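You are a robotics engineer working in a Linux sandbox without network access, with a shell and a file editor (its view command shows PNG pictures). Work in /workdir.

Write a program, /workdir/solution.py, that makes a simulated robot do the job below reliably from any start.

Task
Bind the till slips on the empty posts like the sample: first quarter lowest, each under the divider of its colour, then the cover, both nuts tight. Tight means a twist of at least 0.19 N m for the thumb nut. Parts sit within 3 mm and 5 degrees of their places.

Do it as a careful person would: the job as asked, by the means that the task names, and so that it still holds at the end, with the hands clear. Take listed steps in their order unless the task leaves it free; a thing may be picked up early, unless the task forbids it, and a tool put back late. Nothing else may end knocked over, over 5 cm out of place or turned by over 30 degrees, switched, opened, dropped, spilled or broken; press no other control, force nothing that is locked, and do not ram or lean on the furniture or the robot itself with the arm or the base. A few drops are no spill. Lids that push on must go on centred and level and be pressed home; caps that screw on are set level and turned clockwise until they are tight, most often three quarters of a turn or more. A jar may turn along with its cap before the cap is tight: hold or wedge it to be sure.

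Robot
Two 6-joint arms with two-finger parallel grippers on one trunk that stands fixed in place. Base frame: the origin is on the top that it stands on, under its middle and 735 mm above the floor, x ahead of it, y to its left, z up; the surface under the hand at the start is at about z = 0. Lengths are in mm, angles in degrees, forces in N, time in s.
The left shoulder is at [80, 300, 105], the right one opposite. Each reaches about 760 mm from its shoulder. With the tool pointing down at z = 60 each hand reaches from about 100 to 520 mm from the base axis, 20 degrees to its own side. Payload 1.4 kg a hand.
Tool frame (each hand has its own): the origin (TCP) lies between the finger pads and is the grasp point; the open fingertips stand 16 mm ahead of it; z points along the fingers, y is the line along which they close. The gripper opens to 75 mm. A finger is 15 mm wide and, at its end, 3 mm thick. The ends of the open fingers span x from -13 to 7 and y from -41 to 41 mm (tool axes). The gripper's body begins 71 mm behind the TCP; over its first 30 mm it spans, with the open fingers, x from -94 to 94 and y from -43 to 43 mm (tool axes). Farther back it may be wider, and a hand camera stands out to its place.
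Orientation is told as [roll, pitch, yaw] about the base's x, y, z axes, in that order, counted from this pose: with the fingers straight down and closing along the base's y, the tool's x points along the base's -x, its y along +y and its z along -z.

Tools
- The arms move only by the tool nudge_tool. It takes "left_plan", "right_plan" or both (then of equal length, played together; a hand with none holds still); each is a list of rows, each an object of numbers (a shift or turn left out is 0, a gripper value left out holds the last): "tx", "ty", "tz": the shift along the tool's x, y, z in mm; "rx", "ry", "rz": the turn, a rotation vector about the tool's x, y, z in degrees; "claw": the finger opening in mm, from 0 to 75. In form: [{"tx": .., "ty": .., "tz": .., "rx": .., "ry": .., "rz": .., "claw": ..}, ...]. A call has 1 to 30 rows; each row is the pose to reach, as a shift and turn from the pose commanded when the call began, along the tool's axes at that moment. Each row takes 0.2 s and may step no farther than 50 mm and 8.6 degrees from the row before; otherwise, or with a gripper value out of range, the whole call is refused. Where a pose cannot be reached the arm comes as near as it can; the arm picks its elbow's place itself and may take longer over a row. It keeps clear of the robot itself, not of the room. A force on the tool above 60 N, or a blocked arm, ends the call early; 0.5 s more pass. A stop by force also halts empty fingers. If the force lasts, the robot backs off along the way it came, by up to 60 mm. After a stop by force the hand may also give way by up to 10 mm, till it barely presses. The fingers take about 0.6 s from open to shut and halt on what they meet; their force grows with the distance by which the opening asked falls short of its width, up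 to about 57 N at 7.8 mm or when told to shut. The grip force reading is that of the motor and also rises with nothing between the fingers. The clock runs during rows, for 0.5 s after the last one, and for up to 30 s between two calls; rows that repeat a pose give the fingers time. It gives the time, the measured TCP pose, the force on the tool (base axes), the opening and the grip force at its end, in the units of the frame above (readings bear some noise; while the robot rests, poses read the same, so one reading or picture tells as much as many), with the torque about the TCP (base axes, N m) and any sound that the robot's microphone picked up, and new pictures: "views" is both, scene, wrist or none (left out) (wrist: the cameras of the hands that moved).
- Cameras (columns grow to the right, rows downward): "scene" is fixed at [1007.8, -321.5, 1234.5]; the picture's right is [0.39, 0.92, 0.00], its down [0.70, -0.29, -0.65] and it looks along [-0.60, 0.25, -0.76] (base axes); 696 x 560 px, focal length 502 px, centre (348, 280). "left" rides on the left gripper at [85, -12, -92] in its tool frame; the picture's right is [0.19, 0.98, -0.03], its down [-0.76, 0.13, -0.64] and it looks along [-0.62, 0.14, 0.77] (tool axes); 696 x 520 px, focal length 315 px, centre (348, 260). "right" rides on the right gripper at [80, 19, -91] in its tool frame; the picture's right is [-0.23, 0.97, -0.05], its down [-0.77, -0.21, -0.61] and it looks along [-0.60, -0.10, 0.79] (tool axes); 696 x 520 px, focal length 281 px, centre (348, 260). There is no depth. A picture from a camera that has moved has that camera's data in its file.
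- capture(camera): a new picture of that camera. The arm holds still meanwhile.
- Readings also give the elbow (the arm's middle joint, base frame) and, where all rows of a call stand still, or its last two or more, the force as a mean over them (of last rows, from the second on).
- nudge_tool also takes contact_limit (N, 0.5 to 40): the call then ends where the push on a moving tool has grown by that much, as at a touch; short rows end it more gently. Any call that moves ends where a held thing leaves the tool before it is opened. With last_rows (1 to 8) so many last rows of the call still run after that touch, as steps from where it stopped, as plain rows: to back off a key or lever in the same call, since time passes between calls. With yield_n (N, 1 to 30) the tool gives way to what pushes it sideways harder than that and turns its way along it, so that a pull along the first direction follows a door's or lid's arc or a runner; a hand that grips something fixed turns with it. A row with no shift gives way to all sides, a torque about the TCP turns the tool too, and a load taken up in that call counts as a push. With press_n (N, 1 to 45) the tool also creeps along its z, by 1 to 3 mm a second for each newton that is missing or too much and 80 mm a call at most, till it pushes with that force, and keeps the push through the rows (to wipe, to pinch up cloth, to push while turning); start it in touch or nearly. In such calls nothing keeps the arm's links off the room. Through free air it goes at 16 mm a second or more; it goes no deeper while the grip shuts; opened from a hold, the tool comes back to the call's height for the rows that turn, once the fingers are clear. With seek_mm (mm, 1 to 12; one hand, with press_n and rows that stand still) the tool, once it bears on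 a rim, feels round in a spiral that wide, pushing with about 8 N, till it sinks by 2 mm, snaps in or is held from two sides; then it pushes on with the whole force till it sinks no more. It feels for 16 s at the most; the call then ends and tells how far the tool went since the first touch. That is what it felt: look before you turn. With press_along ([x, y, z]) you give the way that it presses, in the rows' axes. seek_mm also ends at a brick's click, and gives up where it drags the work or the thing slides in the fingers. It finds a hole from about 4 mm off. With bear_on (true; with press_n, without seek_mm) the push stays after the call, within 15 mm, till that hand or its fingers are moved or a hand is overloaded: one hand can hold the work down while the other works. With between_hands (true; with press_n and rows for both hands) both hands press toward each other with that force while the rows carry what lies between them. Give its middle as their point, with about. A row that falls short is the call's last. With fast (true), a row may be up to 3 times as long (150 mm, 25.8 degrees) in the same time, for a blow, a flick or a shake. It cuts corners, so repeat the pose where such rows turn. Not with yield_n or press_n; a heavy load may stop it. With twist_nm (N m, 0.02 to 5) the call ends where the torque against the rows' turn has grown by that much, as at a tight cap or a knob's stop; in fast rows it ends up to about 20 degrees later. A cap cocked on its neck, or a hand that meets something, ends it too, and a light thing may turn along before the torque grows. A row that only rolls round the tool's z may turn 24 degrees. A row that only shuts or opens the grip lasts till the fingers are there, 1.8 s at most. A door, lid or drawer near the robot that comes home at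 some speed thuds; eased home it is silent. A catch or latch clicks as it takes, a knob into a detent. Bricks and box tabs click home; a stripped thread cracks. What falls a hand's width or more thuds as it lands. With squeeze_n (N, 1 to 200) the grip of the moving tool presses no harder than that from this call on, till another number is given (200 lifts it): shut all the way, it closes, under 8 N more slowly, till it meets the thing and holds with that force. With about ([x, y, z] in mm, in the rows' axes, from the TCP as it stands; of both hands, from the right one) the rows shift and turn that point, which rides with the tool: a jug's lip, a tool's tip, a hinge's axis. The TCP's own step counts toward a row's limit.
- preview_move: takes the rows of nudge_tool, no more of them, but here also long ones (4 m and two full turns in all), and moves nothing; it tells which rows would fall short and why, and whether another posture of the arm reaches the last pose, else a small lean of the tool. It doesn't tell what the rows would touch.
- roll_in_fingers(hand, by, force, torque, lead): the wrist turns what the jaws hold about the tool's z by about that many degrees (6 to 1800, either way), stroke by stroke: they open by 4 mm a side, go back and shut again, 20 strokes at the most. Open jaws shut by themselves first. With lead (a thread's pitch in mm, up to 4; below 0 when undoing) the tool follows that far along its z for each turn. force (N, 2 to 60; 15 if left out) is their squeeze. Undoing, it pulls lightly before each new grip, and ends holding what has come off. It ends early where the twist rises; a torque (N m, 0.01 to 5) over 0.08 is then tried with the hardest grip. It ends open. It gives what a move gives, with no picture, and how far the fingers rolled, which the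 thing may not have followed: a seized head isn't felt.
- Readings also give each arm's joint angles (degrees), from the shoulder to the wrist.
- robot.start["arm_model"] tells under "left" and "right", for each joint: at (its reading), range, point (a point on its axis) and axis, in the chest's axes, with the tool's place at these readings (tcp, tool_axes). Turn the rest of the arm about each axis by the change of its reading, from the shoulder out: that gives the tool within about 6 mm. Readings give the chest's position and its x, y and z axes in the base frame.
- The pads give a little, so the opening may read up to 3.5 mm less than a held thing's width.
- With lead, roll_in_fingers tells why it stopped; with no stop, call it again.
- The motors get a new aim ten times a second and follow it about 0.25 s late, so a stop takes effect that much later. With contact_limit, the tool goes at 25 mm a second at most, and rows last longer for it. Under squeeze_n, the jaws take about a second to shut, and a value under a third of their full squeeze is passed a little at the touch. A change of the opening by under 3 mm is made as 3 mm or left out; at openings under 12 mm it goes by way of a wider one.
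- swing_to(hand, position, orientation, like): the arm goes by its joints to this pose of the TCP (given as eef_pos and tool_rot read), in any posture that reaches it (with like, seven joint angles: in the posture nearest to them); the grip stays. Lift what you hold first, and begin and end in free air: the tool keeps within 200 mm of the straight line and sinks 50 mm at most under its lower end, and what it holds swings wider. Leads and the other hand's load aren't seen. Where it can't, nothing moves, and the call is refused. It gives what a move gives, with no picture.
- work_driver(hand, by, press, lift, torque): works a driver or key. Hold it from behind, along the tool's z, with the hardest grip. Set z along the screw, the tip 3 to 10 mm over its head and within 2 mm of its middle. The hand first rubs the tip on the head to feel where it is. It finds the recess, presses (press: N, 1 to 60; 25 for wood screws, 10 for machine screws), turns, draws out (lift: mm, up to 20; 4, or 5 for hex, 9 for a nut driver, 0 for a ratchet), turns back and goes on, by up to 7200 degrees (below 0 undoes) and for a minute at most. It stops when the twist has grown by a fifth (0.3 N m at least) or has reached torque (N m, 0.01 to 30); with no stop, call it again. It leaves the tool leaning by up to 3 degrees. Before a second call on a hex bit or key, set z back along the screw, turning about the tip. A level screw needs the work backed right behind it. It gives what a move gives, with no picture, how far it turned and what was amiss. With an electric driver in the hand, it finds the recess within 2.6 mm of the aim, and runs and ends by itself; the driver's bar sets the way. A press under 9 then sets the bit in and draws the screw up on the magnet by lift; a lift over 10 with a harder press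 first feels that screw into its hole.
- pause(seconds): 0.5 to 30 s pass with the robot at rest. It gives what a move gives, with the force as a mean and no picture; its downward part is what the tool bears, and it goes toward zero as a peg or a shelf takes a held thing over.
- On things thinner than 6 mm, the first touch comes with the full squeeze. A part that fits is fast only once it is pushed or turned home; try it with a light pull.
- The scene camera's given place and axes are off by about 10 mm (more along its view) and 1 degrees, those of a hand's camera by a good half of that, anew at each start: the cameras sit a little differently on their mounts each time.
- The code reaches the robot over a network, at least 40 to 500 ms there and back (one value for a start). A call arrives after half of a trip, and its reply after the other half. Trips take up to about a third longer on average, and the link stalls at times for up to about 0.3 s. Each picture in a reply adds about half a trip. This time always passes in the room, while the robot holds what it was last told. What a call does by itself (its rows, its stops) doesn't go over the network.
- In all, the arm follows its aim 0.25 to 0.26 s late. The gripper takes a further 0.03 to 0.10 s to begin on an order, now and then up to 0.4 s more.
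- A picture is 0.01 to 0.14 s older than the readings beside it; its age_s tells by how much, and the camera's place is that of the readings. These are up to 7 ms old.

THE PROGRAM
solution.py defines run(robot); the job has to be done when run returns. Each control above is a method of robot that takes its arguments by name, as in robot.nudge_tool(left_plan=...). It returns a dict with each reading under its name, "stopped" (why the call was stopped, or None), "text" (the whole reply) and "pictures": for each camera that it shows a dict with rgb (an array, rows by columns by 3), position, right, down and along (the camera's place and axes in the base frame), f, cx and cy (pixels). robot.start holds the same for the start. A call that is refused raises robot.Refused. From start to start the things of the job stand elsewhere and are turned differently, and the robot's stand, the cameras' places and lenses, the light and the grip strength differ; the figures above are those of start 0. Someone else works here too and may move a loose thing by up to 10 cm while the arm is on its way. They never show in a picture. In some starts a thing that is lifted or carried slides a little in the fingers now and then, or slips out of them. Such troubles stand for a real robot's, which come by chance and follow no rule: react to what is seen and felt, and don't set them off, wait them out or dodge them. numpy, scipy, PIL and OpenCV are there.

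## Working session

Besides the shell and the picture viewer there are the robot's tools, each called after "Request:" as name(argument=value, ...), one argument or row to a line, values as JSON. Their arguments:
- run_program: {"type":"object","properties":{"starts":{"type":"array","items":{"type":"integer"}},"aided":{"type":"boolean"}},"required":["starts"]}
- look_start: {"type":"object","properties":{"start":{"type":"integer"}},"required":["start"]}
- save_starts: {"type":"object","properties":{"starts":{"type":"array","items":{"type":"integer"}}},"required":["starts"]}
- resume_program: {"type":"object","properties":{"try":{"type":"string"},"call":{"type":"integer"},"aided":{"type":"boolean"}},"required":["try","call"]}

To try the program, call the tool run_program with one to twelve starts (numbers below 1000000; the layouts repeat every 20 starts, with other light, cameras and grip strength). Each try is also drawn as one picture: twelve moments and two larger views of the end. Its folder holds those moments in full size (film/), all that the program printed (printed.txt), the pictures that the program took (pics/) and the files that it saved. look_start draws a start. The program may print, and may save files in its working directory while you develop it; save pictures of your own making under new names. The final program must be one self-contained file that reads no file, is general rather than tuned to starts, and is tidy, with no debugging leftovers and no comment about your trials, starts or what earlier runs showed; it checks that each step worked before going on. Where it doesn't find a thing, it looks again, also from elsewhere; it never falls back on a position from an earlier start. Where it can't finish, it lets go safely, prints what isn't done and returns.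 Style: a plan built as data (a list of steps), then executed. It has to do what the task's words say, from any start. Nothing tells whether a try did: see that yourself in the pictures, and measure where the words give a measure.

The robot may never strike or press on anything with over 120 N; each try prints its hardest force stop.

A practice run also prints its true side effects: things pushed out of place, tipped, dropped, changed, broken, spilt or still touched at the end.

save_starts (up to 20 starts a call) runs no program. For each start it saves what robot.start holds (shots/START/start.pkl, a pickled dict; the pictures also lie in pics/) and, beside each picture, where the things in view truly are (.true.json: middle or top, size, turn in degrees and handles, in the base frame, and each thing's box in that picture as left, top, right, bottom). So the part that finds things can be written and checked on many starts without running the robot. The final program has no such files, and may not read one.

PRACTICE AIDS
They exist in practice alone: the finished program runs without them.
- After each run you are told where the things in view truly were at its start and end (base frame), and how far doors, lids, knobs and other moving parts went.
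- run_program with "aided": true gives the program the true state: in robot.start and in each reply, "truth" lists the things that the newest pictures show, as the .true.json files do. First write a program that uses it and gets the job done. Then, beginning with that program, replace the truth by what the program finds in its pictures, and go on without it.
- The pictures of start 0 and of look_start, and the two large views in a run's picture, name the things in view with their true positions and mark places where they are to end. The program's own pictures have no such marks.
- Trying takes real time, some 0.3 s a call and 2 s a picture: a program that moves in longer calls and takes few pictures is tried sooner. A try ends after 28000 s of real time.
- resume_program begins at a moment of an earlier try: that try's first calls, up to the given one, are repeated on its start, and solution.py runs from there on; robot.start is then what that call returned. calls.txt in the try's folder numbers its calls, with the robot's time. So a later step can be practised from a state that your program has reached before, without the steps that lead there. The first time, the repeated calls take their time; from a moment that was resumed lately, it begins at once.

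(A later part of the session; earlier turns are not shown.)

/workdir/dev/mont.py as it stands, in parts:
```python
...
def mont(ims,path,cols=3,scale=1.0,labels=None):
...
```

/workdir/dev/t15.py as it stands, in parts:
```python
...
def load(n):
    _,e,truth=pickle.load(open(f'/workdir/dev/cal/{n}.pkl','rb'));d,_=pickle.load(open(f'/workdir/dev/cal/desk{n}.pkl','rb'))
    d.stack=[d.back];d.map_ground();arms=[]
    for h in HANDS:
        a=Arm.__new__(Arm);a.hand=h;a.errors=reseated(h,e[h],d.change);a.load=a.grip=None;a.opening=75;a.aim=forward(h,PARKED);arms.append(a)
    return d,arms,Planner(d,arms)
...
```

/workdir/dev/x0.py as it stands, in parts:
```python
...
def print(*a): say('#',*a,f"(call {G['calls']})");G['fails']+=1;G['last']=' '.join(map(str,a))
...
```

```bash
cd /workdir; cat src/50_desk.py
```

```text
# ---------------------------------------------------------------- what lies where

QUARTERS = ("yellow", "green", "blue", "pink")
SIGN_BOX = np.array([[-70, 32, -70], [70, 112, 50.0]])       # where the sign stands, seen from the sample
POST_BOX = np.array([[-POST_RADIUS, -POST_RADIUS, -POST_HEIGHT], [POST_RADIUS, POST_RADIUS, 0]])
PAD_THICKNESS = 3.6


def overlap(first, second, margin=0.0):
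    """Points of the first part's face that lie over or under the second part."""
    points = apply(first.pose, grid(*(np.linspace(low, high, count) for low, high, count in zip(*first.box, (40, 15, 1)))))
    local = apply(inv(second.pose), points)[:, :2]
    return points[((local > second.box[0, :2] - margin) & (local < second.box[1, :2] + margin)).all(1)]


def same_place(first, second):
    between = inv(first) @ second
    return abs(between[0, 3]) < 60 and abs(between[1, 3]) < 20 and abs(between[0, 0]) > 0.95


class Desk:
    """The parts and the fixed things around them."""

    def __init__(self):
        self.bundles = [Part(f"{colour} bundle", "bundle", colour) for colour in QUARTERS]
        self.dividers = [Part(f"{colour} divider", "divider", colour, TAB_PITCH * (1.5 - k)) for k, colour in enumerate(QUARTERS)]
        self.cover, self.back, self.sample = (Part(kind, kind, "red") for kind in ("cover", "back", "sample"))
        self.nuts = [Part(f"{which} nut", "nut", "brown") for which in ("first", "second")]
        self.parts = [self.sample, self.back, *self.dividers, *self.bundles, self.cover, *self.nuts]
        self.palette, self.neutral, self.ground = {}, {}, None
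        self.stack = [self.back]                             # the back and what is on its posts

    def tips(self):
        return self.back.pose @ shift(*((HOLES + [0, 0, POST_HEIGHT]) * self.back.scale).T)

    def top(self):
        return [part for part in self.stack if part.kind != "nut"][-1]

    def seats(self, part):
        """Where the part belongs if it comes next; a nut may be turned any way."""
        level = self.top().pose @ shift(z=part.size[2])
        if part.kind != "nut":
            return level[None]
        return level @ shift(*HOLES[self.nuts.index(part)] * part.scale) @ turn(z=np.arange(0, 360, 15))

    def lying_on(self, part):
        """The loose parts that lie on this one."""
        return [other for other in self.parts[2:] if other is not part and other not in self.stack
                and np.sum(apply(inv(part.pose), overlap(other, part))[:, 2] > other.size[2] / 2) > 2]

    def solids(self, *but):
        """Pose and box of all that is known to stand on the desk."""
        found = [(part.pose, part.box) for part in self.parts if part.pose is not None and part not in but and not part.held]
        if self.back.pose is not None:
            found += [(tip, POST_BOX * self.back.scale) for tip in self.tips()]
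        return found + [(self.sample.pose, SIGN_BOX)] * (self.sample.pose is not None)

    def learn_light(self, shots):
        """Takes each camera's cast from the dark pad, and then the table's tint."""
        light = []
        for hand in HANDS:
            views = [shot.top_view(np.eye(4), (130, -300), 4, (95, 200)) for shot in shots if shot.hand == hand]
            values = np.vstack([image[quality > 0.3] for image, quality in views])
            level = values.max(1)
            self.neutral[hand] = np.median(tint(values[(level > 35) & (level < 125) & (norm(tint(values), axis=1) < 0.25)]), 0)
            light.append(tint(values[(level > 140) & (level < 253)]) - self.neutral[hand])
        self.palette = dict(TINTS, table=(*np.median(np.vstack(light), 0), 0.03))
        for shot in shots:
            shot.neutral = self.neutral[shot.hand]

    def taken(self, part, frame):
        """Whether something that could be mistaken for the part is known to lie there."""
        hidden = self.stack if part.threaded else self.stack[:self.stack.index(self.top())]
        others = [other for other in self.parts if other.pose is not None and not other.held and other not in [part, *hidden]]
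        if part.kind != "nut":
            return any(same_place(other.pose, frame) for other in others if other.kind != "nut" and (
                norm(other.tint - part.tint) < 0.45 or other in self.stack or part.kind == "bundle" and other is self.cover))
        solids = [(other.pose, other.box) for other in others if other in (*self.nuts, self.sample, self.dividers[0])]
        spots = [(apply(inv(place), frame[None, :3, 3])[0, :2], box[:, :2])
                 for place, box in solids + [(tip, 4 * POST_BOX) for tip in self.tips()]]
        return any((np.clip(spot, *box) == spot).all() for spot, box in spots)

    def matches(self, part, colours, shots, count, growth=0.01):
        """Good fits of the part at the most promising free places of a colour map, the best first."""
        starts = islice((start for start in colours.candidates(part) if not self.taken(part, start)), count)
        found = [locate(part, start, shots, self.solids(part), growth) for start in starts]
        return sorted([match for match in found if match.score > 0.1 and match.share() > 0.45
                       and match.suits(part) and not self.taken(part, match.pose)], key=lambda match: -match.score)

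    def identify(self, shots):
        """Finds all the parts in pictures of the whole desk."""
        for part in self.parts:
            part.pose, part.scale = None, 1.0
            part.tint = np.array(TINTS["pale" if part.kind == "bundle" else part.colour][:2])
        self.learn_light(shots)
        high = TopView(shots, self.palette, DESK, 56, [])
        self.settle(self.sample, [match for match in self.matches(self.sample, high, shots, 4, 4) if match.pose[2, 3] > 38])
        low, scales = TopView(shots, self.palette, DESK, 9, self.solids()), []
        for part in self.dividers[2::-1]:
            scales.append(self.settle(part, self.matches(part, low, shots, 2, 4)).scale)
            for other in self.parts:
                other.scale = float(np.median(scales))
        self.settle(self.back, [match for match in self.matches(self.back, low, shots, 3)
                                if label_contrast(self.back, match.pose, shots, self.solids()) < 0.5])
        self.settle(self.cover, self.matches(self.cover, low, shots, 3))
        self.name_pale_plates(low, shots)
        for nut in self.nuts:
            self.settle(nut, [match for match in self.matches(nut, low, shots, 15) if match.pose[2, 3] < 38])
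        scale = np.median([self.refit(part, shots, 2).scale for part in self.bundles + self.dividers])
        for part in self.parts:
            part.scale = float(scale)
            part.pose = self.refit(part, shots).pose
        self.ground = low

    def level(self):
        """Moves the base frame so that the pad, on which most things stand, is level at height 0. Gives that change."""
        feet = np.vstack([apply(part.pose, grid(part.box[:, 0] / 2 * (part.kind == "bundle"), [0], part.box[:1, 2]))
                          for part in [self.sample, self.back] * 2 + self.bundles + self.nuts])
        tilts = turn(*grid(*[np.arange(-2.5, 2.5, 0.04)] * 2).T)
        heights = apply(tilts, feet)[..., 2]
        pad = heights[:, :8].mean(1)
        best = np.argmax(np.sum(1 / (1 + ((heights - pad[:, None]) / 0.8) ** 2), 1))
        change = shift(z=-pad[best]) @ tilts[best]
        for part in self.parts:
            part.pose = change @ part.pose if LEANS[part.kind] > 1 else upright(change @ part.pose)
        return change

    def map_ground(self):
        """Notes where the pad lies, where rests stand or may be hidden on it, and where there surely is desk."""
        def hull(cells):
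            return cv2.fillConvexPoly(np.zeros_like(bare), cv2.convexHull(np.int32(cells[:, ::-1])), 1)

        ground = self.ground
        bare = np.float32(ground.of("pad") > 0.5)
        bare[:22] = 0                                        # the arms' base plates are as dark as the pad
        padded = np.float32(ndimage.binary_fill_holes(cv2.morphologyEx(bare, cv2.MORPH_CLOSE, disc(25))))
        for part in self.parts:
            corners = apply(part.pose, grid(*(part.box + [[-6, -6, 0], [6, 6, 0]]).T))
            if corners[:, 2].max() < part.size[2] + 3:
                bare = np.maximum(bare, hull(ground.cells(corners)))
        among = hull(ground.cells(np.array([part.pose for part in self.parts] + [*map(arm_foot, HANDS)])[:, :3, 3])) > 0
        wood = ndimage.binary_erosion(ground.of("table", "cream", "pink") > 0.6, disc(10))
        wood = among | ndimage.binary_propagation(wood & (ndimage.distance_transform_edt(~among) < 50), mask=wood)
        rough = cv2.morphologyEx(padded * (1 - bare), cv2.MORPH_OPEN, disc(1))
        ground.layers.update(padded=padded, rough=rough, desk=hull(np.argwhere(wood)))

    @staticmethod
    def settle(part, matches):
        if not matches:
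            raise Trouble(f"the {part.name} is not to be seen")
        part.pose = matches[0].pose
        return matches[0]

    def name_pale_plates(self, colours, shots):
        """Tells the four bundles and the pink divider apart by how their tints and their print differ."""
        parts, plates = self.bundles + self.dividers[3:], []
        found = self.matches(parts[0], colours, shots, 8) + self.matches(parts[4], colours, shots, 2)
        for match in sorted(found, key=lambda match: -match.score):
            spots = apply(match.pose, grid([-55, -45, -35, 35, 45, 55], [-15, -5, 5], [0]) * match.scale)
            bare = colours.at(colours.of("pale", "pink", "cream", "table"), spots) + 1e-6
            if not any(same_place(match.pose, frame) for frame, _ in plates):
                plates.append((match.pose, np.r_[match.tint, np.average(colours.at(colours.of("print"), spots), weights=bare)]))
        if len(plates) < 5:
            raise Trouble("not all the bundles and dividers are to be seen")
        usual = np.array([(*SLIP_TINTS[colour], 1) for colour in QUARTERS] + [(*TINTS["pink"][:2], 0)])
        order = min(permutations(plates[:5]), key=lambda row: np.var(([looks for _, looks in row] - usual) * [1, 1, 0.3], 0).sum())
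        for part, (frame, looks) in zip(parts, order):
            part.pose, part.tint = frame, looks[:2]
        self.palette["pink"] = (*parts[4].tint, TINTS["pink"][2])

    def refit(self, part, shots, growth=0.01):
        views, lean = best_shots(shots, part.pose, part.size / 2), LEANS[part.kind] / 2
        return fit(part, part.pose, views, self.solids(part), (4, 4, 3, lean, lean, 3, growth), (4, 2, 1.5, 1))

    def confirm(self, part, shots):
        """Corrects the part's pose from close pictures. Tells whether it is still about where it was."""
        lean = LEANS[part.kind] / 4 if part not in self.stack else 0.01
        for reach in (6, 9) if part.kind == "nut" else (6, 15):
            match = fit(part, part.pose, shots, self.solids(part), (reach - 1, reach - 1, reach / 4, lean, lean, 4, 0.01),
                        [step for step in (15, 12, 9, 6, 4, 3, 2, 1.5, 1) if step <= reach])
            note("confirm", part, match, shots, self)   #DEV
            if match.firm(part):
                self.move(part, match.pose)
                return True
        return False

    def gap_under(self, nut, shots):
        """How high a nut stands above its seat; infinite if it is not seen on its post."""
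        seat = self.seats(nut)[0]
        match = fit(nut, shift(z=THREAD / 2) @ seat, best_shots(shots, seat, nut.size / 2), self.solids(nut),
                    (1.5, 1.5, 3, 0.01, 0.01, 0.01, 0.01), (4, 3, 2, 1.5, 1))
        note("gap", nut, match, shots, self, seat)   #DEV
        return (match.pose - seat)[2, 3] if match.firm(nut) and norm((match.pose - seat)[:2, 3]) < 3 else np.inf

    def sits(self, part, shots):
        """Tells whether a part that was last known over its seat is seen on it. If so, it belongs to the file."""
        seat = self.seats(part)[0]
        if part.threaded or norm((part.pose - seat)[:2, 3]) > 15:
            return False
        shots = best_shots(shots, seat, part.size / 2)
        if part.kind == "nut":
            if not self.confirm(self.cover, shots) or self.gap_under(part, shots) > 2 * THREAD:
                return False
            part.pose = self.seats(part)[0]
            self.stack += [part] * (part not in self.stack)
            return True
        bound = replace(part, threaded=True)
        match = fit(bound, seat, shots, self.solids(part), (5, 5, 1.5, 0.01, 0.01, 4, 0.01), (6, 4, 3, 2, 1.5, 1))
        note("sits", bound, match, shots, self, seat)   #DEV
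        part.threaded = match.firm(bound) and match.suits(part) and abs((match.pose - seat)[2, 3]) < 3.5
        if part.threaded:
            part.pose = seat
            self.stack.append(part)
            self.move(part, match.pose)
        return part.threaded

    def find_again(self, part, shots):
        """Searches pictures for a part that has moved; a nut may have fallen on the cover. Tells whether it was found."""
        nut, top = part.kind == "nut", self.top()
        for height in [9] * (part is not top) + [top.pose[2, 3] + nut * part.size[2]] * (nut or part is top):
            colours = TopView(shots, self.palette, DESK, height, [(self.sample.pose, box) for box in (self.sample.box, SIGN_BOX)])
            found = [match for match in self.matches(part, colours, shots, 12 if nut else 4)
                     if match.firm(part) and abs(match.pose[2, 3] - height) < (5 if part is top else 25)]
            if found:
                best = max(found, key=lambda match: match.score - 4 * norm(match.tint - part.tint) * (not nut))
                note("found", part, best, shots, self)   #DEV
                if nut and part in self.stack:
                    self.stack.remove(part)
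                self.move(part, best.pose)
                return True
        return False

    def move(self, part, frame):
        """Notes a part's new pose; what is on the posts moves as one."""
        if part not in self.stack:
            part.pose = frame
            return
        change = upright(frame) @ inv(part.pose)
        for plate in self.stack:
            plate.pose = change @ plate.pose
```

```bash
cd /workdir; cat src/40_vision.py
```

```text
# ---------------------------------------------------------------- the parts and how they are recognised

# Tints as (log red/green, log blue/green) with the desk pad as neutral, and how widely they scatter.
TINTS = {"yellow": (0.03, -0.65, 0.03), "green": (-0.5, -0.45, 0.03), "blue": (-0.42, 0.42, 0.03),
         "pink": (0.17, 0.04, 0.04), "red": (0.63, -0.02, 0.04), "brown": (0.3, -0.6, 0.06),
         "pale": (-0.06, -0.04, 0.07), "cream": (0.0, -0.28, 0.04), "pad": (0.0, 0.0, 0.06)}
SLIP_TINTS = {"yellow": (0.0, -0.25), "green": (-0.10, -0.15), "blue": (-0.09, 0.05), "pink": (0.10, 0.01)}
SIZES = {"bundle": (148, 58, 9), "divider": (148, 58, 3), "cover": (151.7, 57.7, 3), "back": (155.5, 63.4, 5.1),
         "sample": (151.7, 57.7, 58.2), "nut": (22, 22, 13)}
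LEANS = {"bundle": 4, "divider": 8, "cover": 8, "back": 0.01, "sample": 0.01, "nut": 1}      # how far they may tilt
HOLES = np.array([[-40, 18, 0], [40, 18, 0.0]])
HOLE_RADIUS, NUT_HOLE_RADIUS, POST_RADIUS = 3.4, 2.7, 2.5
POST_HEIGHT = 62.0                                           # above the back's top face
THREAD = 5.0                                                 # how far a nut has to be screwed down
TAB, TAB_PITCH = np.array([13.0, 13.5]), 14.5
LABEL, LABEL_MIDDLE = np.array([100.3, 30.3]), (0, -10, 0.7)


@dataclass(eq=False)
class Part:
    """A thing of the job. Its pose is the middle of its top face, x along the print and y toward the holes."""
    name: str
    kind: str
    colour: str
    tab: float = None
    scale: float = 1.0
    pose: np.ndarray = None
    tint: np.ndarray = None
    held: bool = False
    threaded: bool = False

    @property
    def size(self):
        return np.array(SIZES[self.kind]) * self.scale

    @property
    def box(self):
        length, width, thickness = self.size
        tab = 0 if self.tab is None else TAB[0] * self.scale
        return np.array([[-length / 2, -width / 2, -thickness], [length / 2 + tab, width / 2, 0]])

    def outline(self):
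        """Short pieces of the top face's edges: middle (3), outward normal (3) and length, which is 0 at holes."""
        half = np.array(SIZES[self.kind][:2]) / 2
        if self.kind == "nut":
            return np.vstack([circle([0, 0, 0], half[0], 1, 20), circle([0, 0, 0], NUT_HOLE_RADIUS, -1, 8)])
        pieces = rectangle((0, 0, 0), half, 1)
        if self.tab is not None:
            pieces = [piece for piece in pieces if piece[3] < 1 or abs(piece[1] - self.tab) > TAB[1] / 2]
            pieces += [piece for piece in rectangle((half[0] + TAB[0] / 2, self.tab, 0), TAB / 2, 1) if piece[4]]
        if self.kind in ("cover", "sample"):
            pieces += rectangle(LABEL_MIDDLE, LABEL / 2, -1)
        if self.kind in ("bundle", "divider", "cover") and not self.threaded:
            pieces += [circle(hole, HOLE_RADIUS, -1, 10) for hole in HOLES]
        return np.vstack(pieces)


def rectangle(middle, half, outward):
    pieces = []
    for normal in np.array([[1, 0], [0, 1], [-1, 0], [0, -1]]):
        length = 2 * abs(half @ normal[::-1]) - 4
        count = int(length / 9)
        for along in ((np.arange(count) + 0.5) / count - 0.5) * length:
            pieces.append([*(middle + np.r_[half * normal + along * normal[::-1], 0]), *(outward * normal), 0, length / count])
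    return pieces


def circle(middle, radius, outward, count):
    ways = rotation(grid([0], [0], np.arange(count) * 360 / count))[:, :, 0]
    return np.c_[middle + radius * ways, outward * ways, np.full(count, 2.0 * (outward > 0))]


def tint(rgb):
    logs = np.log(np.asarray(rgb, np.float32) + 2)
    return logs[..., [0, 2]] - logs[..., 1:2]


def tint_gap(tints, wanted, spread):
    """Squared distance between tints, lenient about how strong they are."""
    strength = norm(wanted)
    way = wanted / strength if strength else np.array([1.0, 0])
    along, across = (tints - wanted) @ way, (tints - wanted) @ (way[::-1] * [1, -1])
    return (along / (spread + 0.25 * strength)) ** 2 + (across / (spread + 0.1 * strength)) ** 2


def colour_shares(rgb, shot, palette):
    """For each pixel, how likely it is to be of each colour of the palette."""
    dusk = np.clip(0.55 * np.percentile(shot.rgb[::8, ::8].max(-1), 95), 100, 140)
    tints, bright = tint(rgb) - shot.neutral, np.clip((rgb.max(-1) - dusk) / 40 + 0.5, 0.001, 0.999)
    shades = dict.fromkeys(("pale", "pink", "cream", "table"), bright)
    shades.update(pad=1 - bright, red=np.clip((0.8 * dusk - rgb[..., 1]) / 40 + 0.5, 0.001, 1))
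    odds = []
    for name, (*wanted, spread) in palette.items():
        odds.append(shades.get(name, 1) * (1 + tint_gap(tints, np.array(wanted), spread) / 8) ** -5
                    / (spread + 0.25 * norm(wanted)) / (spread + 0.1 * norm(wanted)))
    return np.stack(odds, -1) / np.sum(odds, 0)[..., None]


def pixel_values(image, pixels):
    flat = pixels.reshape(len(pixels), -1, 2).astype(np.float32)
    return cv2.remap(image, flat, None, cv2.INTER_CUBIC, borderMode=cv2.BORDER_REPLICATE).reshape(
        pixels.shape[:-1] + (3,)).astype(float)


def behind(eye, points, solids):
    """Which points are hidden from the eye by solids, each given as a pose and a box."""
    hidden = np.zeros(len(points), bool)
    for frame, box in solids:
        start, ends = apply(inv(frame), [eye]), apply(inv(frame), points)
        cuts = (box[:, None] + np.array([[[-2, -2, 0]], [[2, 2, 0]]]) - start) / (ends - start + 1e-9)
        enter, leave = cuts.min(0).max(1), cuts.max(0).min(1)
        hidden |= (enter < leave) & (leave > 0) & (enter < 1 - 2.5 / norm(ends - start, axis=1))
    return hidden


def in_view(shot, points, solids):
    return shot.shows(shot.project(points)) & ~behind(shot.camera[:3, 3], points, solids)


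def face_values(shot, frame, spots, solids):
    """Colours at those spots of a face that the shot shows."""
    points = apply(frame, spots)
    return pixel_values(shot.rgb, shot.project(points))[in_view(shot, points, solids)]


def face_colour(part, frame, shot, solids):
    pieces = part.outline()
    values = face_values(shot, frame, (pieces[:, :3] - 3 * pieces[:, 3:6]) * part.scale, solids)
    if len(values) < 8:
        return None
    likeness = (1 + tint_gap(tint(values) - shot.neutral, part.tint, 0.12) / 4) ** -3
    if part.colour != "red":
        likeness *= np.minimum(values.max(1) / 170, 1) ** 3
    return np.median(values[likeness >= 0.5 * np.percentile(likeness, 80)], 0)


def edge_offsets(shot, points, normals, spans, colour, leniency, reach):
    """Looks across pieces of an outline for the edge of a face. Gives pixel normals, offsets and how clear they are."""
    middles = shot.project(points)
    along = shot.project(points + unit(spans)) - middles
    across = unit(along)[:, ::-1] * [1, -1]
    zoom = np.sum((shot.project(points + normals) - middles) * across, 1)
    across, limit = across * np.sign(zoom)[:, None], np.clip(np.abs(zoom) * reach, 1.5, 30)[:, None]
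    offsets = np.arange(-limit.max() - 6, limit.max() + 2, 0.5)
    rows = np.linspace(-0.5, 0.5, 5)[:, None, None] * (along * norm(spans, axis=1, keepdims=True))[:, None, None]
    profile = pixel_values(shot.rgb, middles[:, None, None] + rows + offsets[:, None] * across[:, None, None]).mean(1)
    light = colour.max() / 2.2 * (profile / colour.max()) ** 2.2
    change = norm(ndimage.gaussian_filter1d(light, 1.3, axis=1, order=1), axis=2)
    strength = change ** 2 / (change ** 2 + (0.8 + norm(colour) / 110) ** 2)
    inside = np.roll(profile, 4, 1)
    unlike = tint_gap(tint(inside) - shot.neutral, tint(colour) - shot.neutral, 0.07)
    unlike += (np.log(norm(inside + 1, axis=2) / norm(colour)) / 0.3) ** 2
    earlier = np.roll(ndimage.maximum_filter1d(change, 5, axis=1), 7, 1)
    before, after = np.roll(change, 1, 1), np.roll(change, -1, 1)
    clearness = strength / (1 + unlike / 4 / leniency ** 2) ** 2 / (1 + (2.5 * earlier / np.minimum(change + 0.1, 20)) ** 2)
    clearness *= (change >= before) & (change > after) & (np.abs(offsets) <= limit)
    best = np.arange(len(points)), np.argmax(clearness / (1 + (offsets / limit) ** 2), 1)
    fine = 0.25 * (before - after)[best] / np.minimum((before + after - 2 * change)[best], -1e-6)
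    return across, offsets[best[1]] + np.clip(fine, -0.3, 0.3), clearness[best], np.abs(zoom)


@dataclass
class Match:
    """A part's outline fitted to pictures."""
    pose: np.ndarray
    scale: float
    tint: np.ndarray
    seen: np.ndarray                                         # for each piece of the outline: in how many shots
    found: np.ndarray                                        # and in how many of them an edge lies there

    def share(self, pieces=np.s_[:]):
        return self.found[pieces].sum() / max(self.seen[pieces].sum(), 1)

    def firm(self, part):
        """Whether edges were found both along the part and across it."""
        if part.kind == "nut":
            return self.found.sum() > 5 and self.share() > 0.42 and self.suits(part)
        normals = part.outline()[:, 3:5]
        if (part.threaded or part.kind == "back") and self.share() < 0.58:       # with no holes to go by, each side counts
            if any(self.seen[side].sum() > 4 and not self.found[side].any() for side in np.c_[normals, -normals].T > 0.9):
                return False
        sides = np.abs(normals[:, 1]) > 0.7
        return all(self.found[pieces].sum() > 2 and self.share(pieces) > 0.4 for pieces in (sides, ~sides))

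    def suits(self, part):
        if part.colour == "red":
            return self.tint[0] > 0.37
        if part.kind == "nut":
            return self.tint[0] > -0.1 and self.tint.sum() < 0.15
        return tint_gap(self.tint, part.tint, 0.07 if part.kind == "divider" else 0.15) < 6

    @property
    def score(self):
        return np.mean((1.5 * self.found - 0.5 * self.seen) / np.maximum(self.seen, 1))


def fit(part, frame, shots, solids, freedom, reaches):
    """Moves the part's outline onto its edges in the shots. Freedom: the likely shift, turn and growth in percent."""
    pieces, values, small = part.outline(), np.zeros(7), 1e-3
    spans = np.cross([0, 0, 1], pieces[:, 3:6]) * np.maximum(pieces[:, 6:], 1)
    leniency = {"nut": 3, "bundle": 1}.get(part.kind, 1 + part.held)  # nuts glint, and a hand shades what it holds

    def placed(trial):
        return apply(frame @ motion(trial[:6]), pieces[:, :3] * part.scale * (1 + trial[6] / 100))

    for reach in reaches:
        now = frame @ motion(values[:6])
        trials = np.array([placed(values + step) for step in np.vstack([np.zeros(7), small * np.eye(7)])])
        normals, table, tints = pieces[:, 3:6] @ now[:3, :3].T, [np.zeros((0, 11))], [(*part.tint, 1e-6)]
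        for shot in shots:
            colour, seen = face_colour(part, now, shot, solids), np.flatnonzero(in_view(shot, trials[0], solids))
            if colour is not None and len(seen):
                across, *measures = edge_offsets(shot, trials[0, seen], normals[seen], spans[seen] @ now[:3, :3].T, colour,
                                                 leniency, np.where(pieces[seen, 6] > 0, reach, min(reach, 3)))
                pixels = shot.project(trials[:, seen])
                tints.append((*(tint(colour) - shot.neutral), len(seen) * (0.1 if colour.max() > 250 else 1)))
                table.append(np.column_stack([np.sum((pixels[1:] - pixels[0]) * across, 2).T / small, *measures, seen]))
        slopes, (offsets, clearness, zoom, numbers) = np.vstack(table)[:, :7], np.vstack(table)[:, 7:].T
        step, stiffness = np.zeros(7), np.array(freedom, float) ** -2
        for slack in (1, 0.5, 0.25, 0.15, 0.15):
            tolerance = np.maximum(zoom * reach * slack, 0.4)
            weights = clearness / tolerance ** 2 / (1 + ((offsets - slopes @ step) / tolerance) ** 2 / 3) ** 2
            step = np.linalg.solve(slopes.T @ (slopes * weights[:, None]) + np.diag(stiffness),
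                                   slopes.T @ (weights * offsets) - stiffness * values)
        values += step
    found = (np.abs(offsets - slopes @ step) < np.maximum(0.8, 0.4 * zoom)) & (clearness > 0.15)
    counts = [np.bincount(numbers.astype(int), weights, len(pieces)) for weights in (None, found)]
    fit.last = numbers, (offsets - slopes @ step) / zoom, clearness, zoom   #DEV
    mean_tint = np.average(np.array(tints)[:, :2], 0, np.array(tints)[:, 2])
    return Match(frame @ motion(values[:6]), part.scale * (1 + values[6] / 100), mean_tint, *counts)


def directions(layers, softness):
    """Where a picture has edges: the cosine and sine of twice their angle, fading for faint ones."""
    down, right = (cv2.Sobel(np.float32(layers), -1, k, 1 - k).reshape(*layers.shape[:2], -1) / 8 for k in (0, 1))
    return np.stack([np.sum(down ** 2 - right ** 2, 2), np.sum(2 * down * right, 2)]) / (
        np.sum(down ** 2 + right ** 2, 2) + softness ** 2)


def marks(image):
    """Splits a top view at 1 mm a pixel into its plain colours and its print, holes and edges."""
    smooth = cv2.GaussianBlur(image, (0, 0), 0.7)
    plain = cv2.morphologyEx(smooth, cv2.MORPH_CLOSE, disc(2))
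    ink = cv2.blur(np.float32((image[..., 1] < 0.85 * plain[..., 1]) & (plain[..., 1] > 120)), (25, 25))
    level = np.float32(smooth.max(2))
    holes = 1 - cv2.blur(level, (4, 4)) / (cv2.erode(level, disc(6) - np.pad(disc(5), 1)) + 1)
    return plain, np.stack([np.minimum(ink / 0.03, 1), cv2.dilate(np.clip(4 * holes - 0.6, 0, 1), disc(4)),
                            *directions(smooth, 8)], -1)


class TopView:
    """The desk seen from above, as shares of a palette's colours and as marks."""
    STEP = 2.0

    def __init__(self, shots, palette, area, height, solids):
        self.corner, self.height = np.array(area[0], float), height
        names, shape = [*palette, "print", "holes", "cosine", "sine"], ((area[1] - area[0]) / self.STEP).astype(int)
        sums, total = np.zeros((*shape, len(names)), np.float32), np.full(shape, 1e-9, np.float32)
        for shot in shots:
            mask = shot.clear & ~shot.cover([apply(frame, grid(*box.T)) for frame, box in solids], 1)
            image, quality = shot.top_view(shift(z=height), self.corner, self.STEP / 2, 2 * shape, mask)
            seen = quality[::2, ::2] > 0.15
            plain, signs, quality = (layer[::2, ::2][seen] for layer in (*marks(image), quality))
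            weights = quality ** 5 * np.where(plain.max(-1) > 252, 0.3, 1)
            sums[seen] += np.c_[colour_shares(plain, shot, palette), signs] * weights[:, None]
            total[seen] += weights
        self.layers = dict(zip(names, np.moveaxis(sums / total[..., None], -1, 0)))

    def of(self, *names):
        return sum(self.layers[name] for name in names)

    def cells(self, points):
        return (points[..., :2] - self.corner) / self.STEP

    def at(self, layer, points):
        return ndimage.map_coordinates(layer, np.moveaxis(self.cells(points), -1, 0), order=1)

    def evidence(self, part):
        """What speaks for the part at each cell, and what against; parts that may lie on it do neither."""
        ink = self.of("print")
        if part.kind == "bundle":
            return self.of("pale", "pink") * (1 + ink) / 2 + self.of("cream", "table") * ink, self.of("pad", "brown")
        if part.kind == "nut":
            return self.of("brown") + 0.7 * self.of("yellow"), 1 - self.of("brown", "yellow")
        return self.of(part.colour) * (1 - 0.5 * ink * (part.colour == "pink")), self.of("pad", "table", "cream", "brown")

    def candidates(self, part):
        """The poses at which the part's shape fits its colour, the best first."""
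        own, against = self.evidence(part)
        half = part.size[:2] / 2
        span = np.arange(-int(norm(half) / self.STEP) - 6, int(norm(half) / self.STEP) + 7) * self.STEP
        yaws, scores = [0] if part.kind == "nut" else np.arange(0, 180, 5), []
        for yaw in yaws:
            local = apply(turn(z=-yaw), grid(span, span, [0]))[:, :2].reshape(len(span), -1, 2)
            out = norm(local, axis=2) - half[0] if part.kind == "nut" else (np.abs(local) - half).max(2)
            body, rim = out < 0, np.abs(out) < 4
            terms = [(own - against, body / body.sum()), (own, (np.abs(out - 7) < 5) / -body.sum()),
                     *zip((self.of("cosine"), self.of("sine")), directions(out, 0.1) * rim * 2 / rim.sum())]
            holes = np.round(apply(turn(z=yaw), HOLES * part.scale * (part.kind != "nut"))[:, :2] / self.STEP).astype(int)
            pierced = np.max([sum(np.roll(self.of("holes"), way * hole, (0, 1)) for hole in holes) for way in (-1, 1)], 0)
            plain, *shaped = (cv2.filter2D(layer, -1, np.float32(kernel), borderType=cv2.BORDER_CONSTANT)
                              for layer, kernel in terms)
            scores.append(np.clip(4 * plain, 0, 1) * (plain + sum(shaped) + 0.25 * pierced))
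        best, turns = np.max(scores, 0), np.argmax(scores, 0)
        while best.max() > 0:
            cell = np.unravel_index(best.argmax(), best.shape)
            frame = shift(*(self.corner + np.array(cell) * self.STEP), self.height) @ turn(z=yaws[turns[cell]])
            corners = (apply(frame, grid(*part.box.T))[:, :2] - self.corner)[:, ::-1] / self.STEP
            cv2.fillConvexPoly(best, cv2.convexHull(np.round(corners).astype(np.int32)), 0)
            yield frame


def best_shots(shots, frame, half, count=5):
    """The shots that look most steeply on a place."""
    spots = apply(frame, grid([-half[0], 0, half[0]], [-half[1], half[1]], [0]))
    worth = [np.mean(shot.shows(shot.project(spots)) * unit(shot.camera[:3, 3] - spots)[:, 2] ** 3) for shot in shots]
    return [shots[k] for k in np.argsort(worth)[::-1][:count] if worth[k] > 0.25 * max(worth)]


def label_contrast(part, frame, shots, solids):
    """How much lighter than the red around the holes a board is where the label or the lettering belongs."""
    ratios = []
    for shot in shots:
        label, plain = (face_values(shot, frame, grid(np.arange(-45, 46, 2), rows, [0]) * part.scale, solids)
                        for rows in (np.arange(-20, -3, 2), np.arange(10, 25, 2)))
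        if min(len(label), len(plain)) > 40:
            ratios.append(np.mean(label[:, 1] > 2 * np.percentile(plain[:, 1], 30)))
    return np.median(ratios) if ratios else 0.0


def locate(part, start, shots, solids, growth=0.01):
    """Fits the part to the shots from a rough pose that may be the wrong way round."""
    views, lean = best_shots(shots, start, part.size / 2), LEANS[part.kind]
    reaches = (5, 3, 2, 1) if part.kind == "nut" else (10, 7, 5, 3)
    rough = fit(part, start, views, solids, (15, 15, 10, lean, lean, 8, growth), reaches).pose
    ways = [fit(part, rough @ turn(z=flip), views, solids, (4, 4, 4, lean / 2, lean / 2, 3, growth), reaches[1:] + (1.5, 1))
            for flip in (0, 180)]
    if part.kind == "back":
        return max(ways, key=lambda match: label_contrast(part, match.pose, views, solids))
    return max(ways, key=lambda match: match.score)
```

View /workdir/runs/032_start108298/film.png

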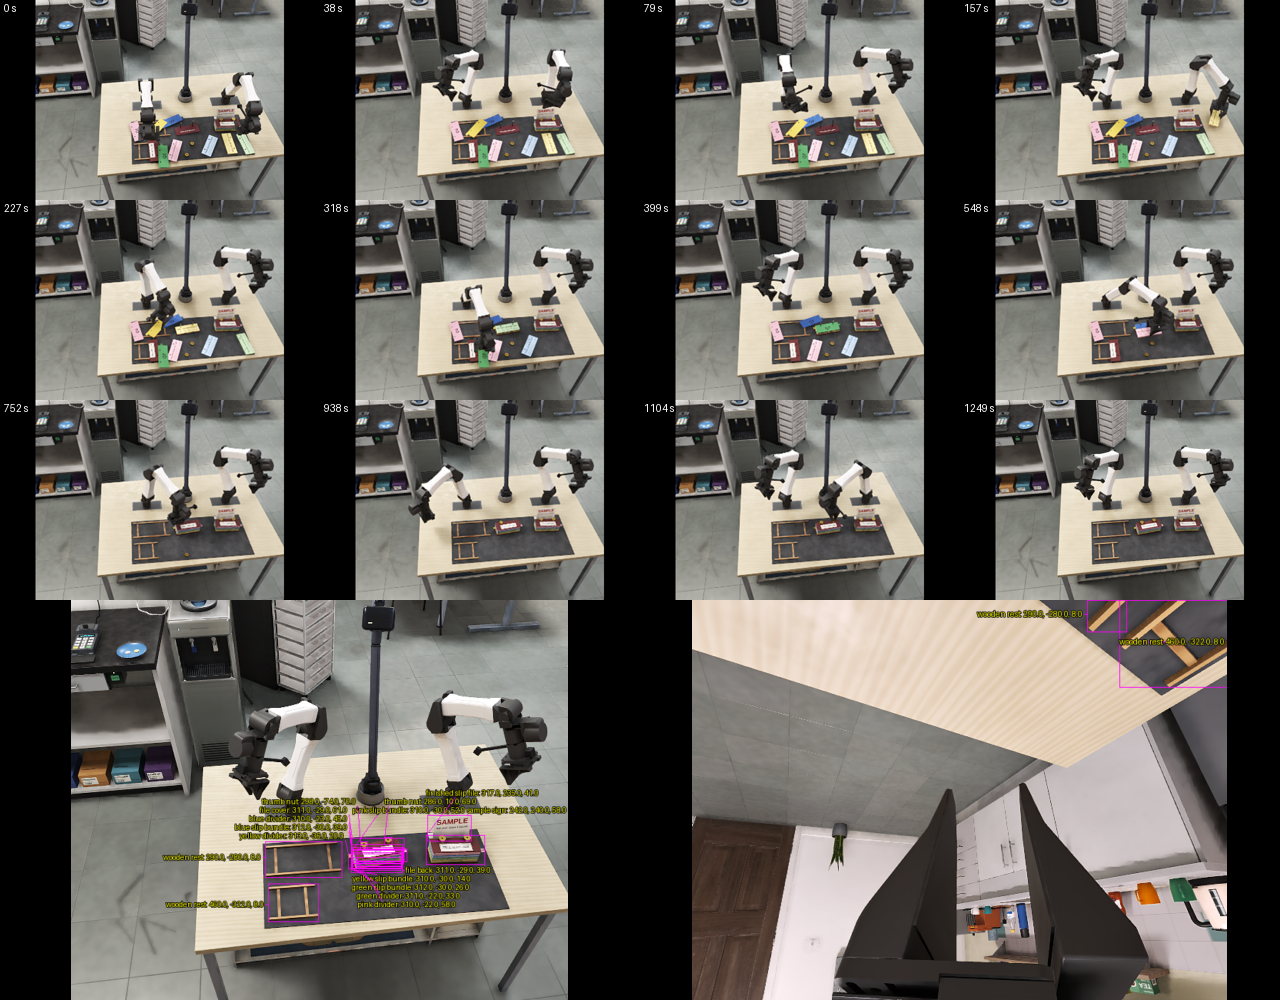

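```bash
cd /workdir/dev; cat mont.py; cat > /tmp/m.py <<'E'
import sys; sys.path.insert(0,'/workdir/dev')
from mont import mont
import numpy as np
from PIL import Image
run=sys.argv[1]; names=sys.argv[4:]
mont([np.array(Image.open(f'/workdir/runs/{run}/pics/{n}.png').convert('RGB')) for n in names],'/workdir/v/a.png',int(sys.argv[2]),float(sys.argv[3]),names)
E
cp /tmp/m.py /workdir/dev/m.py; python3 m.py 032_start108298 3 0.75 000_scene 046_right 051_right 171_right 180_right 189_right
```

```text
import numpy as np,cv2
from PIL import Image
def mont(ims,path,cols=3,scale=1.0,labels=None):
    h=max(i.shape[0] for i in ims);w=max(i.shape[1] for i in ims)
    h2,w2=int(h*scale),int(w*scale)
    rows=(len(ims)+cols-1)//cols
    out=np.zeros((rows*h2,cols*w2,3),np.uint8)
    for k,im in enumerate(ims):
        if im.ndim==2: im=np.dstack([im]*3)
        im=np.ascontiguousarray(im.astype(np.uint8))
        if scale!=1: im=cv2.resize(im,(int(im.shape[1]*scale),int(im.shape[0]*scale)),interpolation=cv2.INTER_AREA if scale<1 else cv2.INTER_CUBIC)
        if labels is not None:
            cv2.putText(im,str(labels[k]),(4,16),0,0.55,(0,0,0),3);cv2.putText(im,str(labels[k]),(4,16),0,0.55,(255,255,0),1)
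        out[(k//cols)*h2:(k//cols)*h2+im.shape[0],(k%cols)*w2:(k%cols)*w2+im.shape[1]]=im
    Image.fromarray(out).save(path)
```

View /workdir/v/a.png

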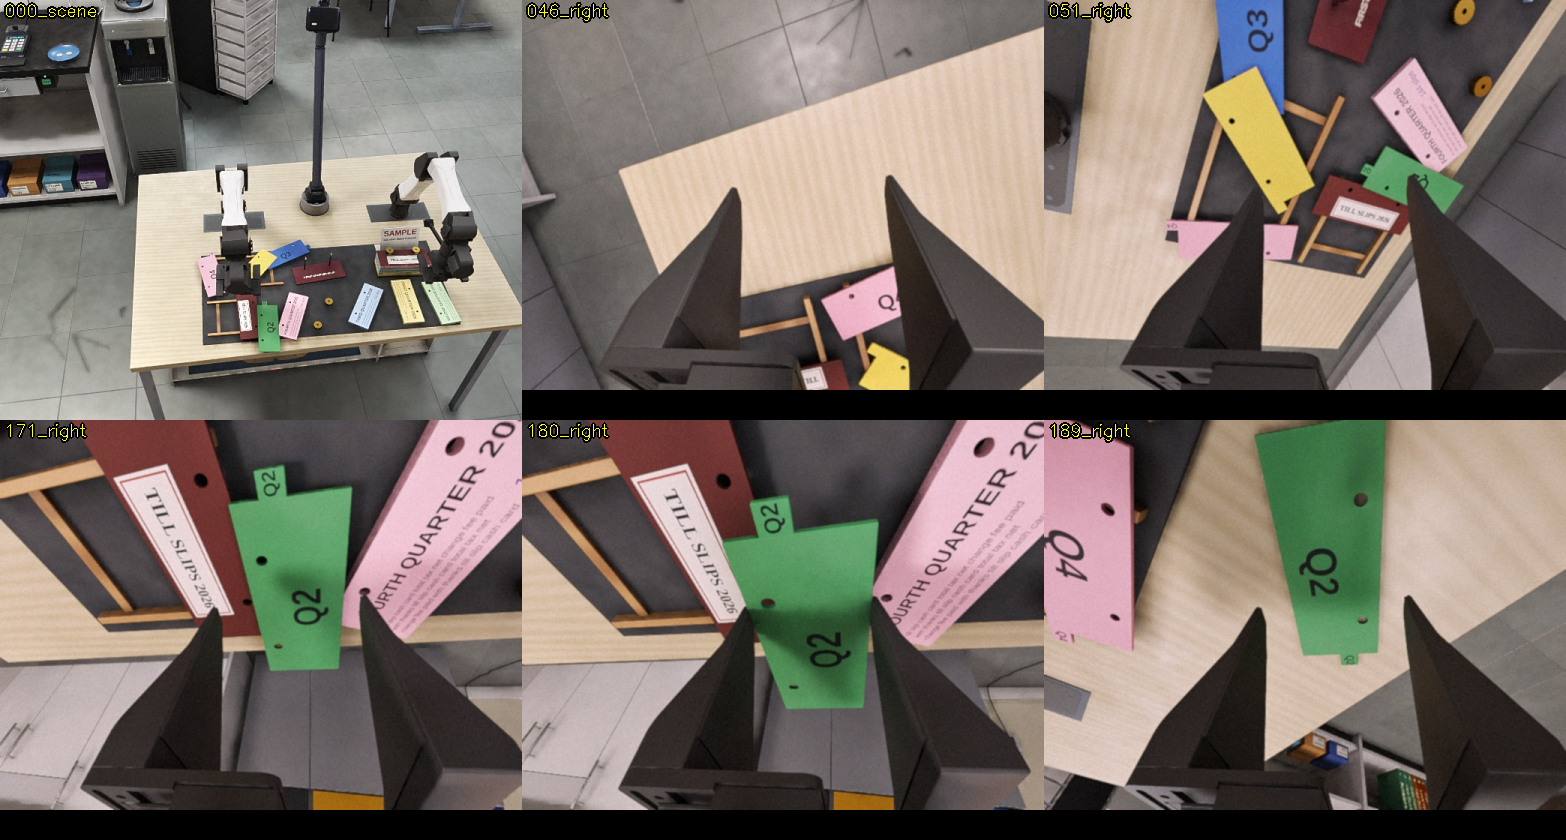

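Request:
save_starts(
  starts=[108298,63814],
)

```text
shots/108298: start.pkl, pics/000_scene.true.json, pics/000_right.true.json, pics/000_left.true.json
shots/63814: start.pkl, pics/000_scene.true.json, pics/000_right.true.json, pics/000_left.true.json
```

```bash
cd /workdir; python3 - <<'E'
import json
for s in (108298,63814):
    t=json.load(open(f'shots/{s}/pics/000_scene.true.json'))
    print(type(t))
    for o in (t if isinstance(t,list) else t.get('things',t)):
        print(s,json.dumps(o)[:260])
E
ls shots | tr '\n' ' '
```

```text
<class 'dict'>
108298 {"name": "file back", "centre": [313.0, -35.0, 39.0], "size": [166.0, 68.0, 71.0], "yaw": 97.0, "tilt": 0, "foot_top_z": [3.0, 74.0], "box": [389, 337, 462, 381]}
108298 {"name": "yellow slip bundle", "centre": [446.0, 221.0, 8.0], "size": [158.0, 62.0, 10.0], "yaw": 1.0, "tilt": 0, "foot_top_z": [3.0, 13.0], "box": [521, 372, 566, 433]}
108298 {"name": "yellow divider", "centre": [292.0, -244.0, 16.0], "size": [172.0, 62.0, 3.0], "yaw": -41.0, "tilt": 178, "foot_top_z": [12.0, 20.0], "box": [332, 332, 370, 371]}
108298 {"name": "green slip bundle", "centre": [457.0, 325.0, 8.0], "size": [158.0, 62.0, 10.0], "yaw": -174.0, "tilt": 0, "foot_top_z": [3.0, 13.0], "box": [561, 376, 615, 434]}
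108298 {"name": "green divider", "centre": [504.0, -218.0, 16.0], "size": [172.0, 62.0, 3.0], "yaw": 178.0, "tilt": 3, "foot_top_z": [12.0, 20.0], "box": [343, 402, 374, 469]}
108298 {"name": "blue slip bundle", "centre": [453.0, 90.0, 8.0], "size": [158.0, 62.0, 10.0], "yaw": 149.0, "tilt": 0, "foot_top_z": [3.0, 13.0], "box": [464, 377, 511, 441]}
108298 {"name": "blue divider", "centre": [231.0, -131.0, 14.0], "size": [172.0, 62.0, 3.0], "yaw": 113.0, "tilt": 2, "foot_top_z": [11.0, 18.0], "box": [357, 319, 414, 360]}
108298 {"name": "pink slip bundle", "centre": [471.0, -140.0, 8.0], "size": [158.0, 62.0, 10.0], "yaw": 158.0, "tilt": 0, "foot_top_z": [3.0, 13.0], "box": [372, 390, 411, 455]}
108298 {"name": "pink divider", "centre": [296.0, -385.0, 14.0], "size": [172.0, 62.0, 3.0], "yaw": -167.0, "tilt": 0, "foot_top_z": [13.0, 16.0], "box": [262, 336, 303, 396]}
108298 {"name": "file cover", "centre": [461.0, -275.0, 14.0], "size": [162.0, 62.0, 3.0], "yaw": 2.0, "tilt": 0, "foot_top_z": [13.0, 16.0], "box": [315, 393, 345, 453]}
108298 {"name": "thumb nut", "centre": [512.0, -71.0, 10.0], "size": [24.0, 24.0, 14.0], "yaw": 17.0, "tilt": 0, "foot_top_z": [3.0, 17.0], "box": [418, 428, 429, 440]}
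108298 {"name": "thumb nut", "centre": [432.0, -23.0, 10.0], "size": [24.0, 24.0, 14.0], "yaw": -5.0, "tilt": 0, "foot_top_z": [3.0, 17.0], "box": [433, 397, 444, 408]}
108298 {"name": "finished slip file", "centre": [317.0, 234.0, 41.0], "size": [166.0, 68.0, 76.0], "yaw": 88.0, "tilt": 0, "foot_top_z": [3.0, 79.0], "box": [497, 329, 575, 371]}
108298 {"name": "wooden rest", "centre": [460.0, -323.0, 8.0], "size": [152.0, 121.0, 10.0], "yaw": 91.0, "tilt": 0, "foot_top_z": [3.0, 13.0], "box": [276, 399, 320, 450]}
108298 {"name": "wooden rest", "centre": [291.0, -280.0, 8.0], "size": [251.0, 127.0, 10.0], "yaw": 91.0, "tilt": 0, "foot_top_z": [3.0, 13.0], "box": [273, 340, 378, 388]}
108298 {"name": "sample sign", "centre": [242.0, 239.0, 58.0], "size": [128.0, 66.0, 110.0], "yaw": 91.0, "tilt": 0, "foot_top_z": [3.0, 113.0], "box": [499, 301, 560, 335]}
<class 'dict'>
63814 {"name": "file back", "centre": [408.0, 112.0, 35.0], "size": [162.0, 66.0, 70.0], "yaw": 150.0, "tilt": 0, "foot_top_z": [0.0, 69.0], "box": [347, 366, 390, 431]}
63814 {"name": "yellow slip bundle", "centre": [412.0, 243.0, 5.0], "size": [154.0, 60.0, 9.0], "yaw": -15.0, "tilt": 0, "foot_top_z": [0.0, 9.0], "box": [408, 361, 436, 418]}
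63814 {"name": "yellow divider", "centre": [243.0, -30.0, 9.0], "size": [167.0, 60.0, 3.0], "yaw": 145.0, "tilt": 5, "foot_top_z": [0.0, 18.0], "box": [276, 322, 322, 383]}
63814 {"name": "green slip bundle", "centre": [552.0, 549.0, 4.0], "size": [154.0, 60.0, 9.0], "yaw": 165.0, "tilt": 4, "foot_top_z": [-4.0, 11.0], "box": [541, 385, 581, 446]}
63814 {"name": "green divider", "centre": [485.0, -157.0, 13.0], "size": [167.0, 60.0, 3.0], "yaw": -130.0, "tilt": 3, "foot_top_z": [6.0, 19.0], "box": [229, 425, 302, 477]}
63814 {"name": "blue slip bundle", "centre": [522.0, 408.0, 5.0], "size": [154.0, 60.0, 9.0], "yaw": -76.0, "tilt": 0, "foot_top_z": [0.0, 9.0], "box": [467, 391, 535, 439]}
63814 {"name": "blue divider", "centre": [293.0, -155.0, 12.0], "size": [167.0, 60.0, 3.0], "yaw": -52.0, "tilt": 2, "foot_top_z": [9.0, 16.0], "box": [225, 348, 286, 403]}
63814 {"name": "pink slip bundle", "centre": [571.0, 239.0, 5.0], "size": [154.0, 60.0, 9.0], "yaw": 110.0, "tilt": 0, "foot_top_z": [0.0, 9.0], "box": [407, 421, 476, 478]}
63814 {"name": "pink divider", "centre": [304.0, -163.0, 8.0], "size": [167.0, 60.0, 3.0], "yaw": -117.0, "tilt": 5, "foot_top_z": [1.0, 15.0], "box": [221, 365, 287, 399]}
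63814 {"name": "file cover", "centre": [475.0, -116.0, 10.0], "size": [158.0, 60.0, 3.0], "yaw": 166.0, "tilt": 0, "foot_top_z": [8.0, 12.0], "box": [264, 410, 296, 476]}
63814 {"name": "thumb nut", "centre": [501.0, -2.0, 7.0], "size": [23.0, 23.0, 13.0], "yaw": 167.0, "tilt": 0, "foot_top_z": [0.0, 13.0], "box": [327, 436, 337, 448]}
63814 {"name": "thumb nut", "centre": [552.0, 49.0, 7.0], "size": [23.0, 23.0, 13.0], "yaw": 87.0, "tilt": 0, "foot_top_z": [0.0, 13.0], "box": [353, 452, 364, 464]}
63814 {"name": "finished slip file", "centre": [390.0, 420.0, 37.0], "size": [162.0, 66.0, 74.0], "yaw": 81.0, "tilt": 0, "foot_top_z": [0.0, 74.0], "box": [454, 342, 528, 381]}
63814 {"name": "sample sign", "centre": [313.0, 433.0, 53.0], "size": [124.0, 64.0, 106.0], "yaw": 84.0, "tilt": 0, "foot_top_z": [0.0, 106.0], "box": [482, 314, 509, 345]}
63814 {"name": "black desk pad", "centre": [417.0, 150.0, -2.0], "size": [786.0, 349.0, 4.0], "yaw": 84.0, "tilt": 0, "foot_top_z": [-4.0, 0.0], "box": [221, 326, 566, 489]}
63814 {"name": "wooden rest", "centre": [467.0, -160.0, 4.0], "size": [154.0, 122.0, 9.0], "yaw": 101.0, "tilt": 0, "foot_top_z": [0.0, 8.0], "box": [221, 408, 302, 482]}
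0 1 10 108298 11 12 13 14 15 16 17 18 19 2 20 21 22 3 30 4 40 41 5 6 63814 7 8 9 
```

```bash
cd /workdir; cat runs/032_start63814/printed.txt; ls runs/032_start63814/pics | grep png | tr '\n' ' ' | sed 's/.png//g' | tail -c 900; tail -5 runs/032_start63814/calls.txt | cut -c1-200
```

```text
bind the pink bundle: the pink bundle is not seen in the hand
set the first nut on its post: the first nut is not where it seems to be
set the first nut on its post: the first nut does not sit on the file
set the first nut on its post: no hand can get at the first nut
set the first nut on its post: no hand can get at the first nut
set the first nut on its post: no hand can get at the first nut
set the first nut on its post: no hand can get at the first nut
set the first nut on its post: no hand can get at the first nut
set the first nut on its post: no hand can get at the first nut
not done: set the first nut on its post; run the first nut down; tighten the first nut; set the second nut on its post; run the second nut down; tighten the second nut
47_right 449_right 453_left 456_left 459_left 461_left 463_left 466_right 468_right 472_left 475_left 478_left 480_left 482_left 485_right 487_right 491_left 494_left 496_left 499_left 501_left 504_right 506_right 518_left 522_left 525_left 528_left 531_right 533_right 537_left 540_left 542_left 544_left 548_right 550_right 552_right 556_left 559_left 561_left 563_left 567_right 569_right 571_right 575_left 579_left 582_left 585_left 588_right 591_right 593_right 597_left 600_left 602_left 604_left 607_right 609_right 611_right 622_left 624_left 626_left 629_right 631_right 633_right 637_left 641_left 643_left 645_left 648_right 650_right 652_right 656_left 659_left 661_left 663_left 667_right 669_right 671_right 675_left 678_left 680_left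 682_left 685_right 687_right 689_right 693_left 696_left 704_left 706_left 708_left 718_left 720_left 722_left 724_left 727_right 729_right 731_right 670 1633.8 s nudge_tool
671 1635.0 s nudge_tool
672 1637.5 s nudge_tool
673 1638.6 s nudge_tool
674 1644.2 s nudge_tool
```

Request:
save_starts(
  starts=[200,201,202,203,204,205,206,207,208,209,210,211,212,213,214,215,216,217,218,219],
)

```text
shots/200: start.pkl, pics/000_scene.true.json, pics/000_right.true.json, pics/000_left.true.json
shots/201: start.pkl, pics/000_scene.true.json, pics/000_right.true.json, pics/000_left.true.json
shots/202: start.pkl, pics/000_scene.true.json, pics/000_right.true.json, pics/000_left.true.json
shots/203: start.pkl, pics/000_scene.true.json, pics/000_right.true.json, pics/000_left.true.json
shots/204: start.pkl, pics/000_scene.true.json, pics/000_right.true.json, pics/000_left.true.json
shots/205: start.pkl, pics/000_scene.true.json, pics/000_right.true.json, pics/000_left.true.json
shots/206: start.pkl, pics/000_scene.true.json, pics/000_right.true.json, pics/000_left.true.json
shots/207: start.pkl, pics/000_scene.true.json, pics/000_right.true.json, pics/000_left.true.json
shots/208: start.pkl, pics/000_scene.true.json, pics/000_right.true.json, pics/000_left.true.json
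shots/209: start.pkl, pics/000_scene.true.json, pics/000_right.true.json, pics/000_left.true.json
shots/210: start.pkl, pics/000_scene.true.json, pics/000_right.true.json, pics/000_left.true.json
shots/211: start.pkl, pics/000_scene.true.json, pics/000_right.true.json, pics/000_left.true.json
shots/212: start.pkl, pics/000_scene.true.json, pics/000_right.true.json, pics/000_left.true.json
shots/213: start.pkl, pics/000_scene.true.json, pics/000_right.true.json, pics/000_left.true.json
shots/214: start.pkl, pics/000_scene.true.json, pics/000_right.true.json, pics/000_left.true.json
shots/215: start.pkl, pics/000_scene.true.json, pics/000_right.true.json, pics/000_left.true.json
shots/216: start.pkl, pics/000_scene.true.json, pics/000_right.true.json, pics/000_left.true.json
shots/217: start.pkl, pics/000_scene.true.json, pics/000_right.true.json, pics/000_left.true.json
shots/218: start.pkl, pics/000_scene.true.json, pics/000_right.true.json, pics/000_left.true.json
shots/219: start.pkl, pics/000_scene.true.json, pics/000_right.true.json, pics/000_left.true.json
```

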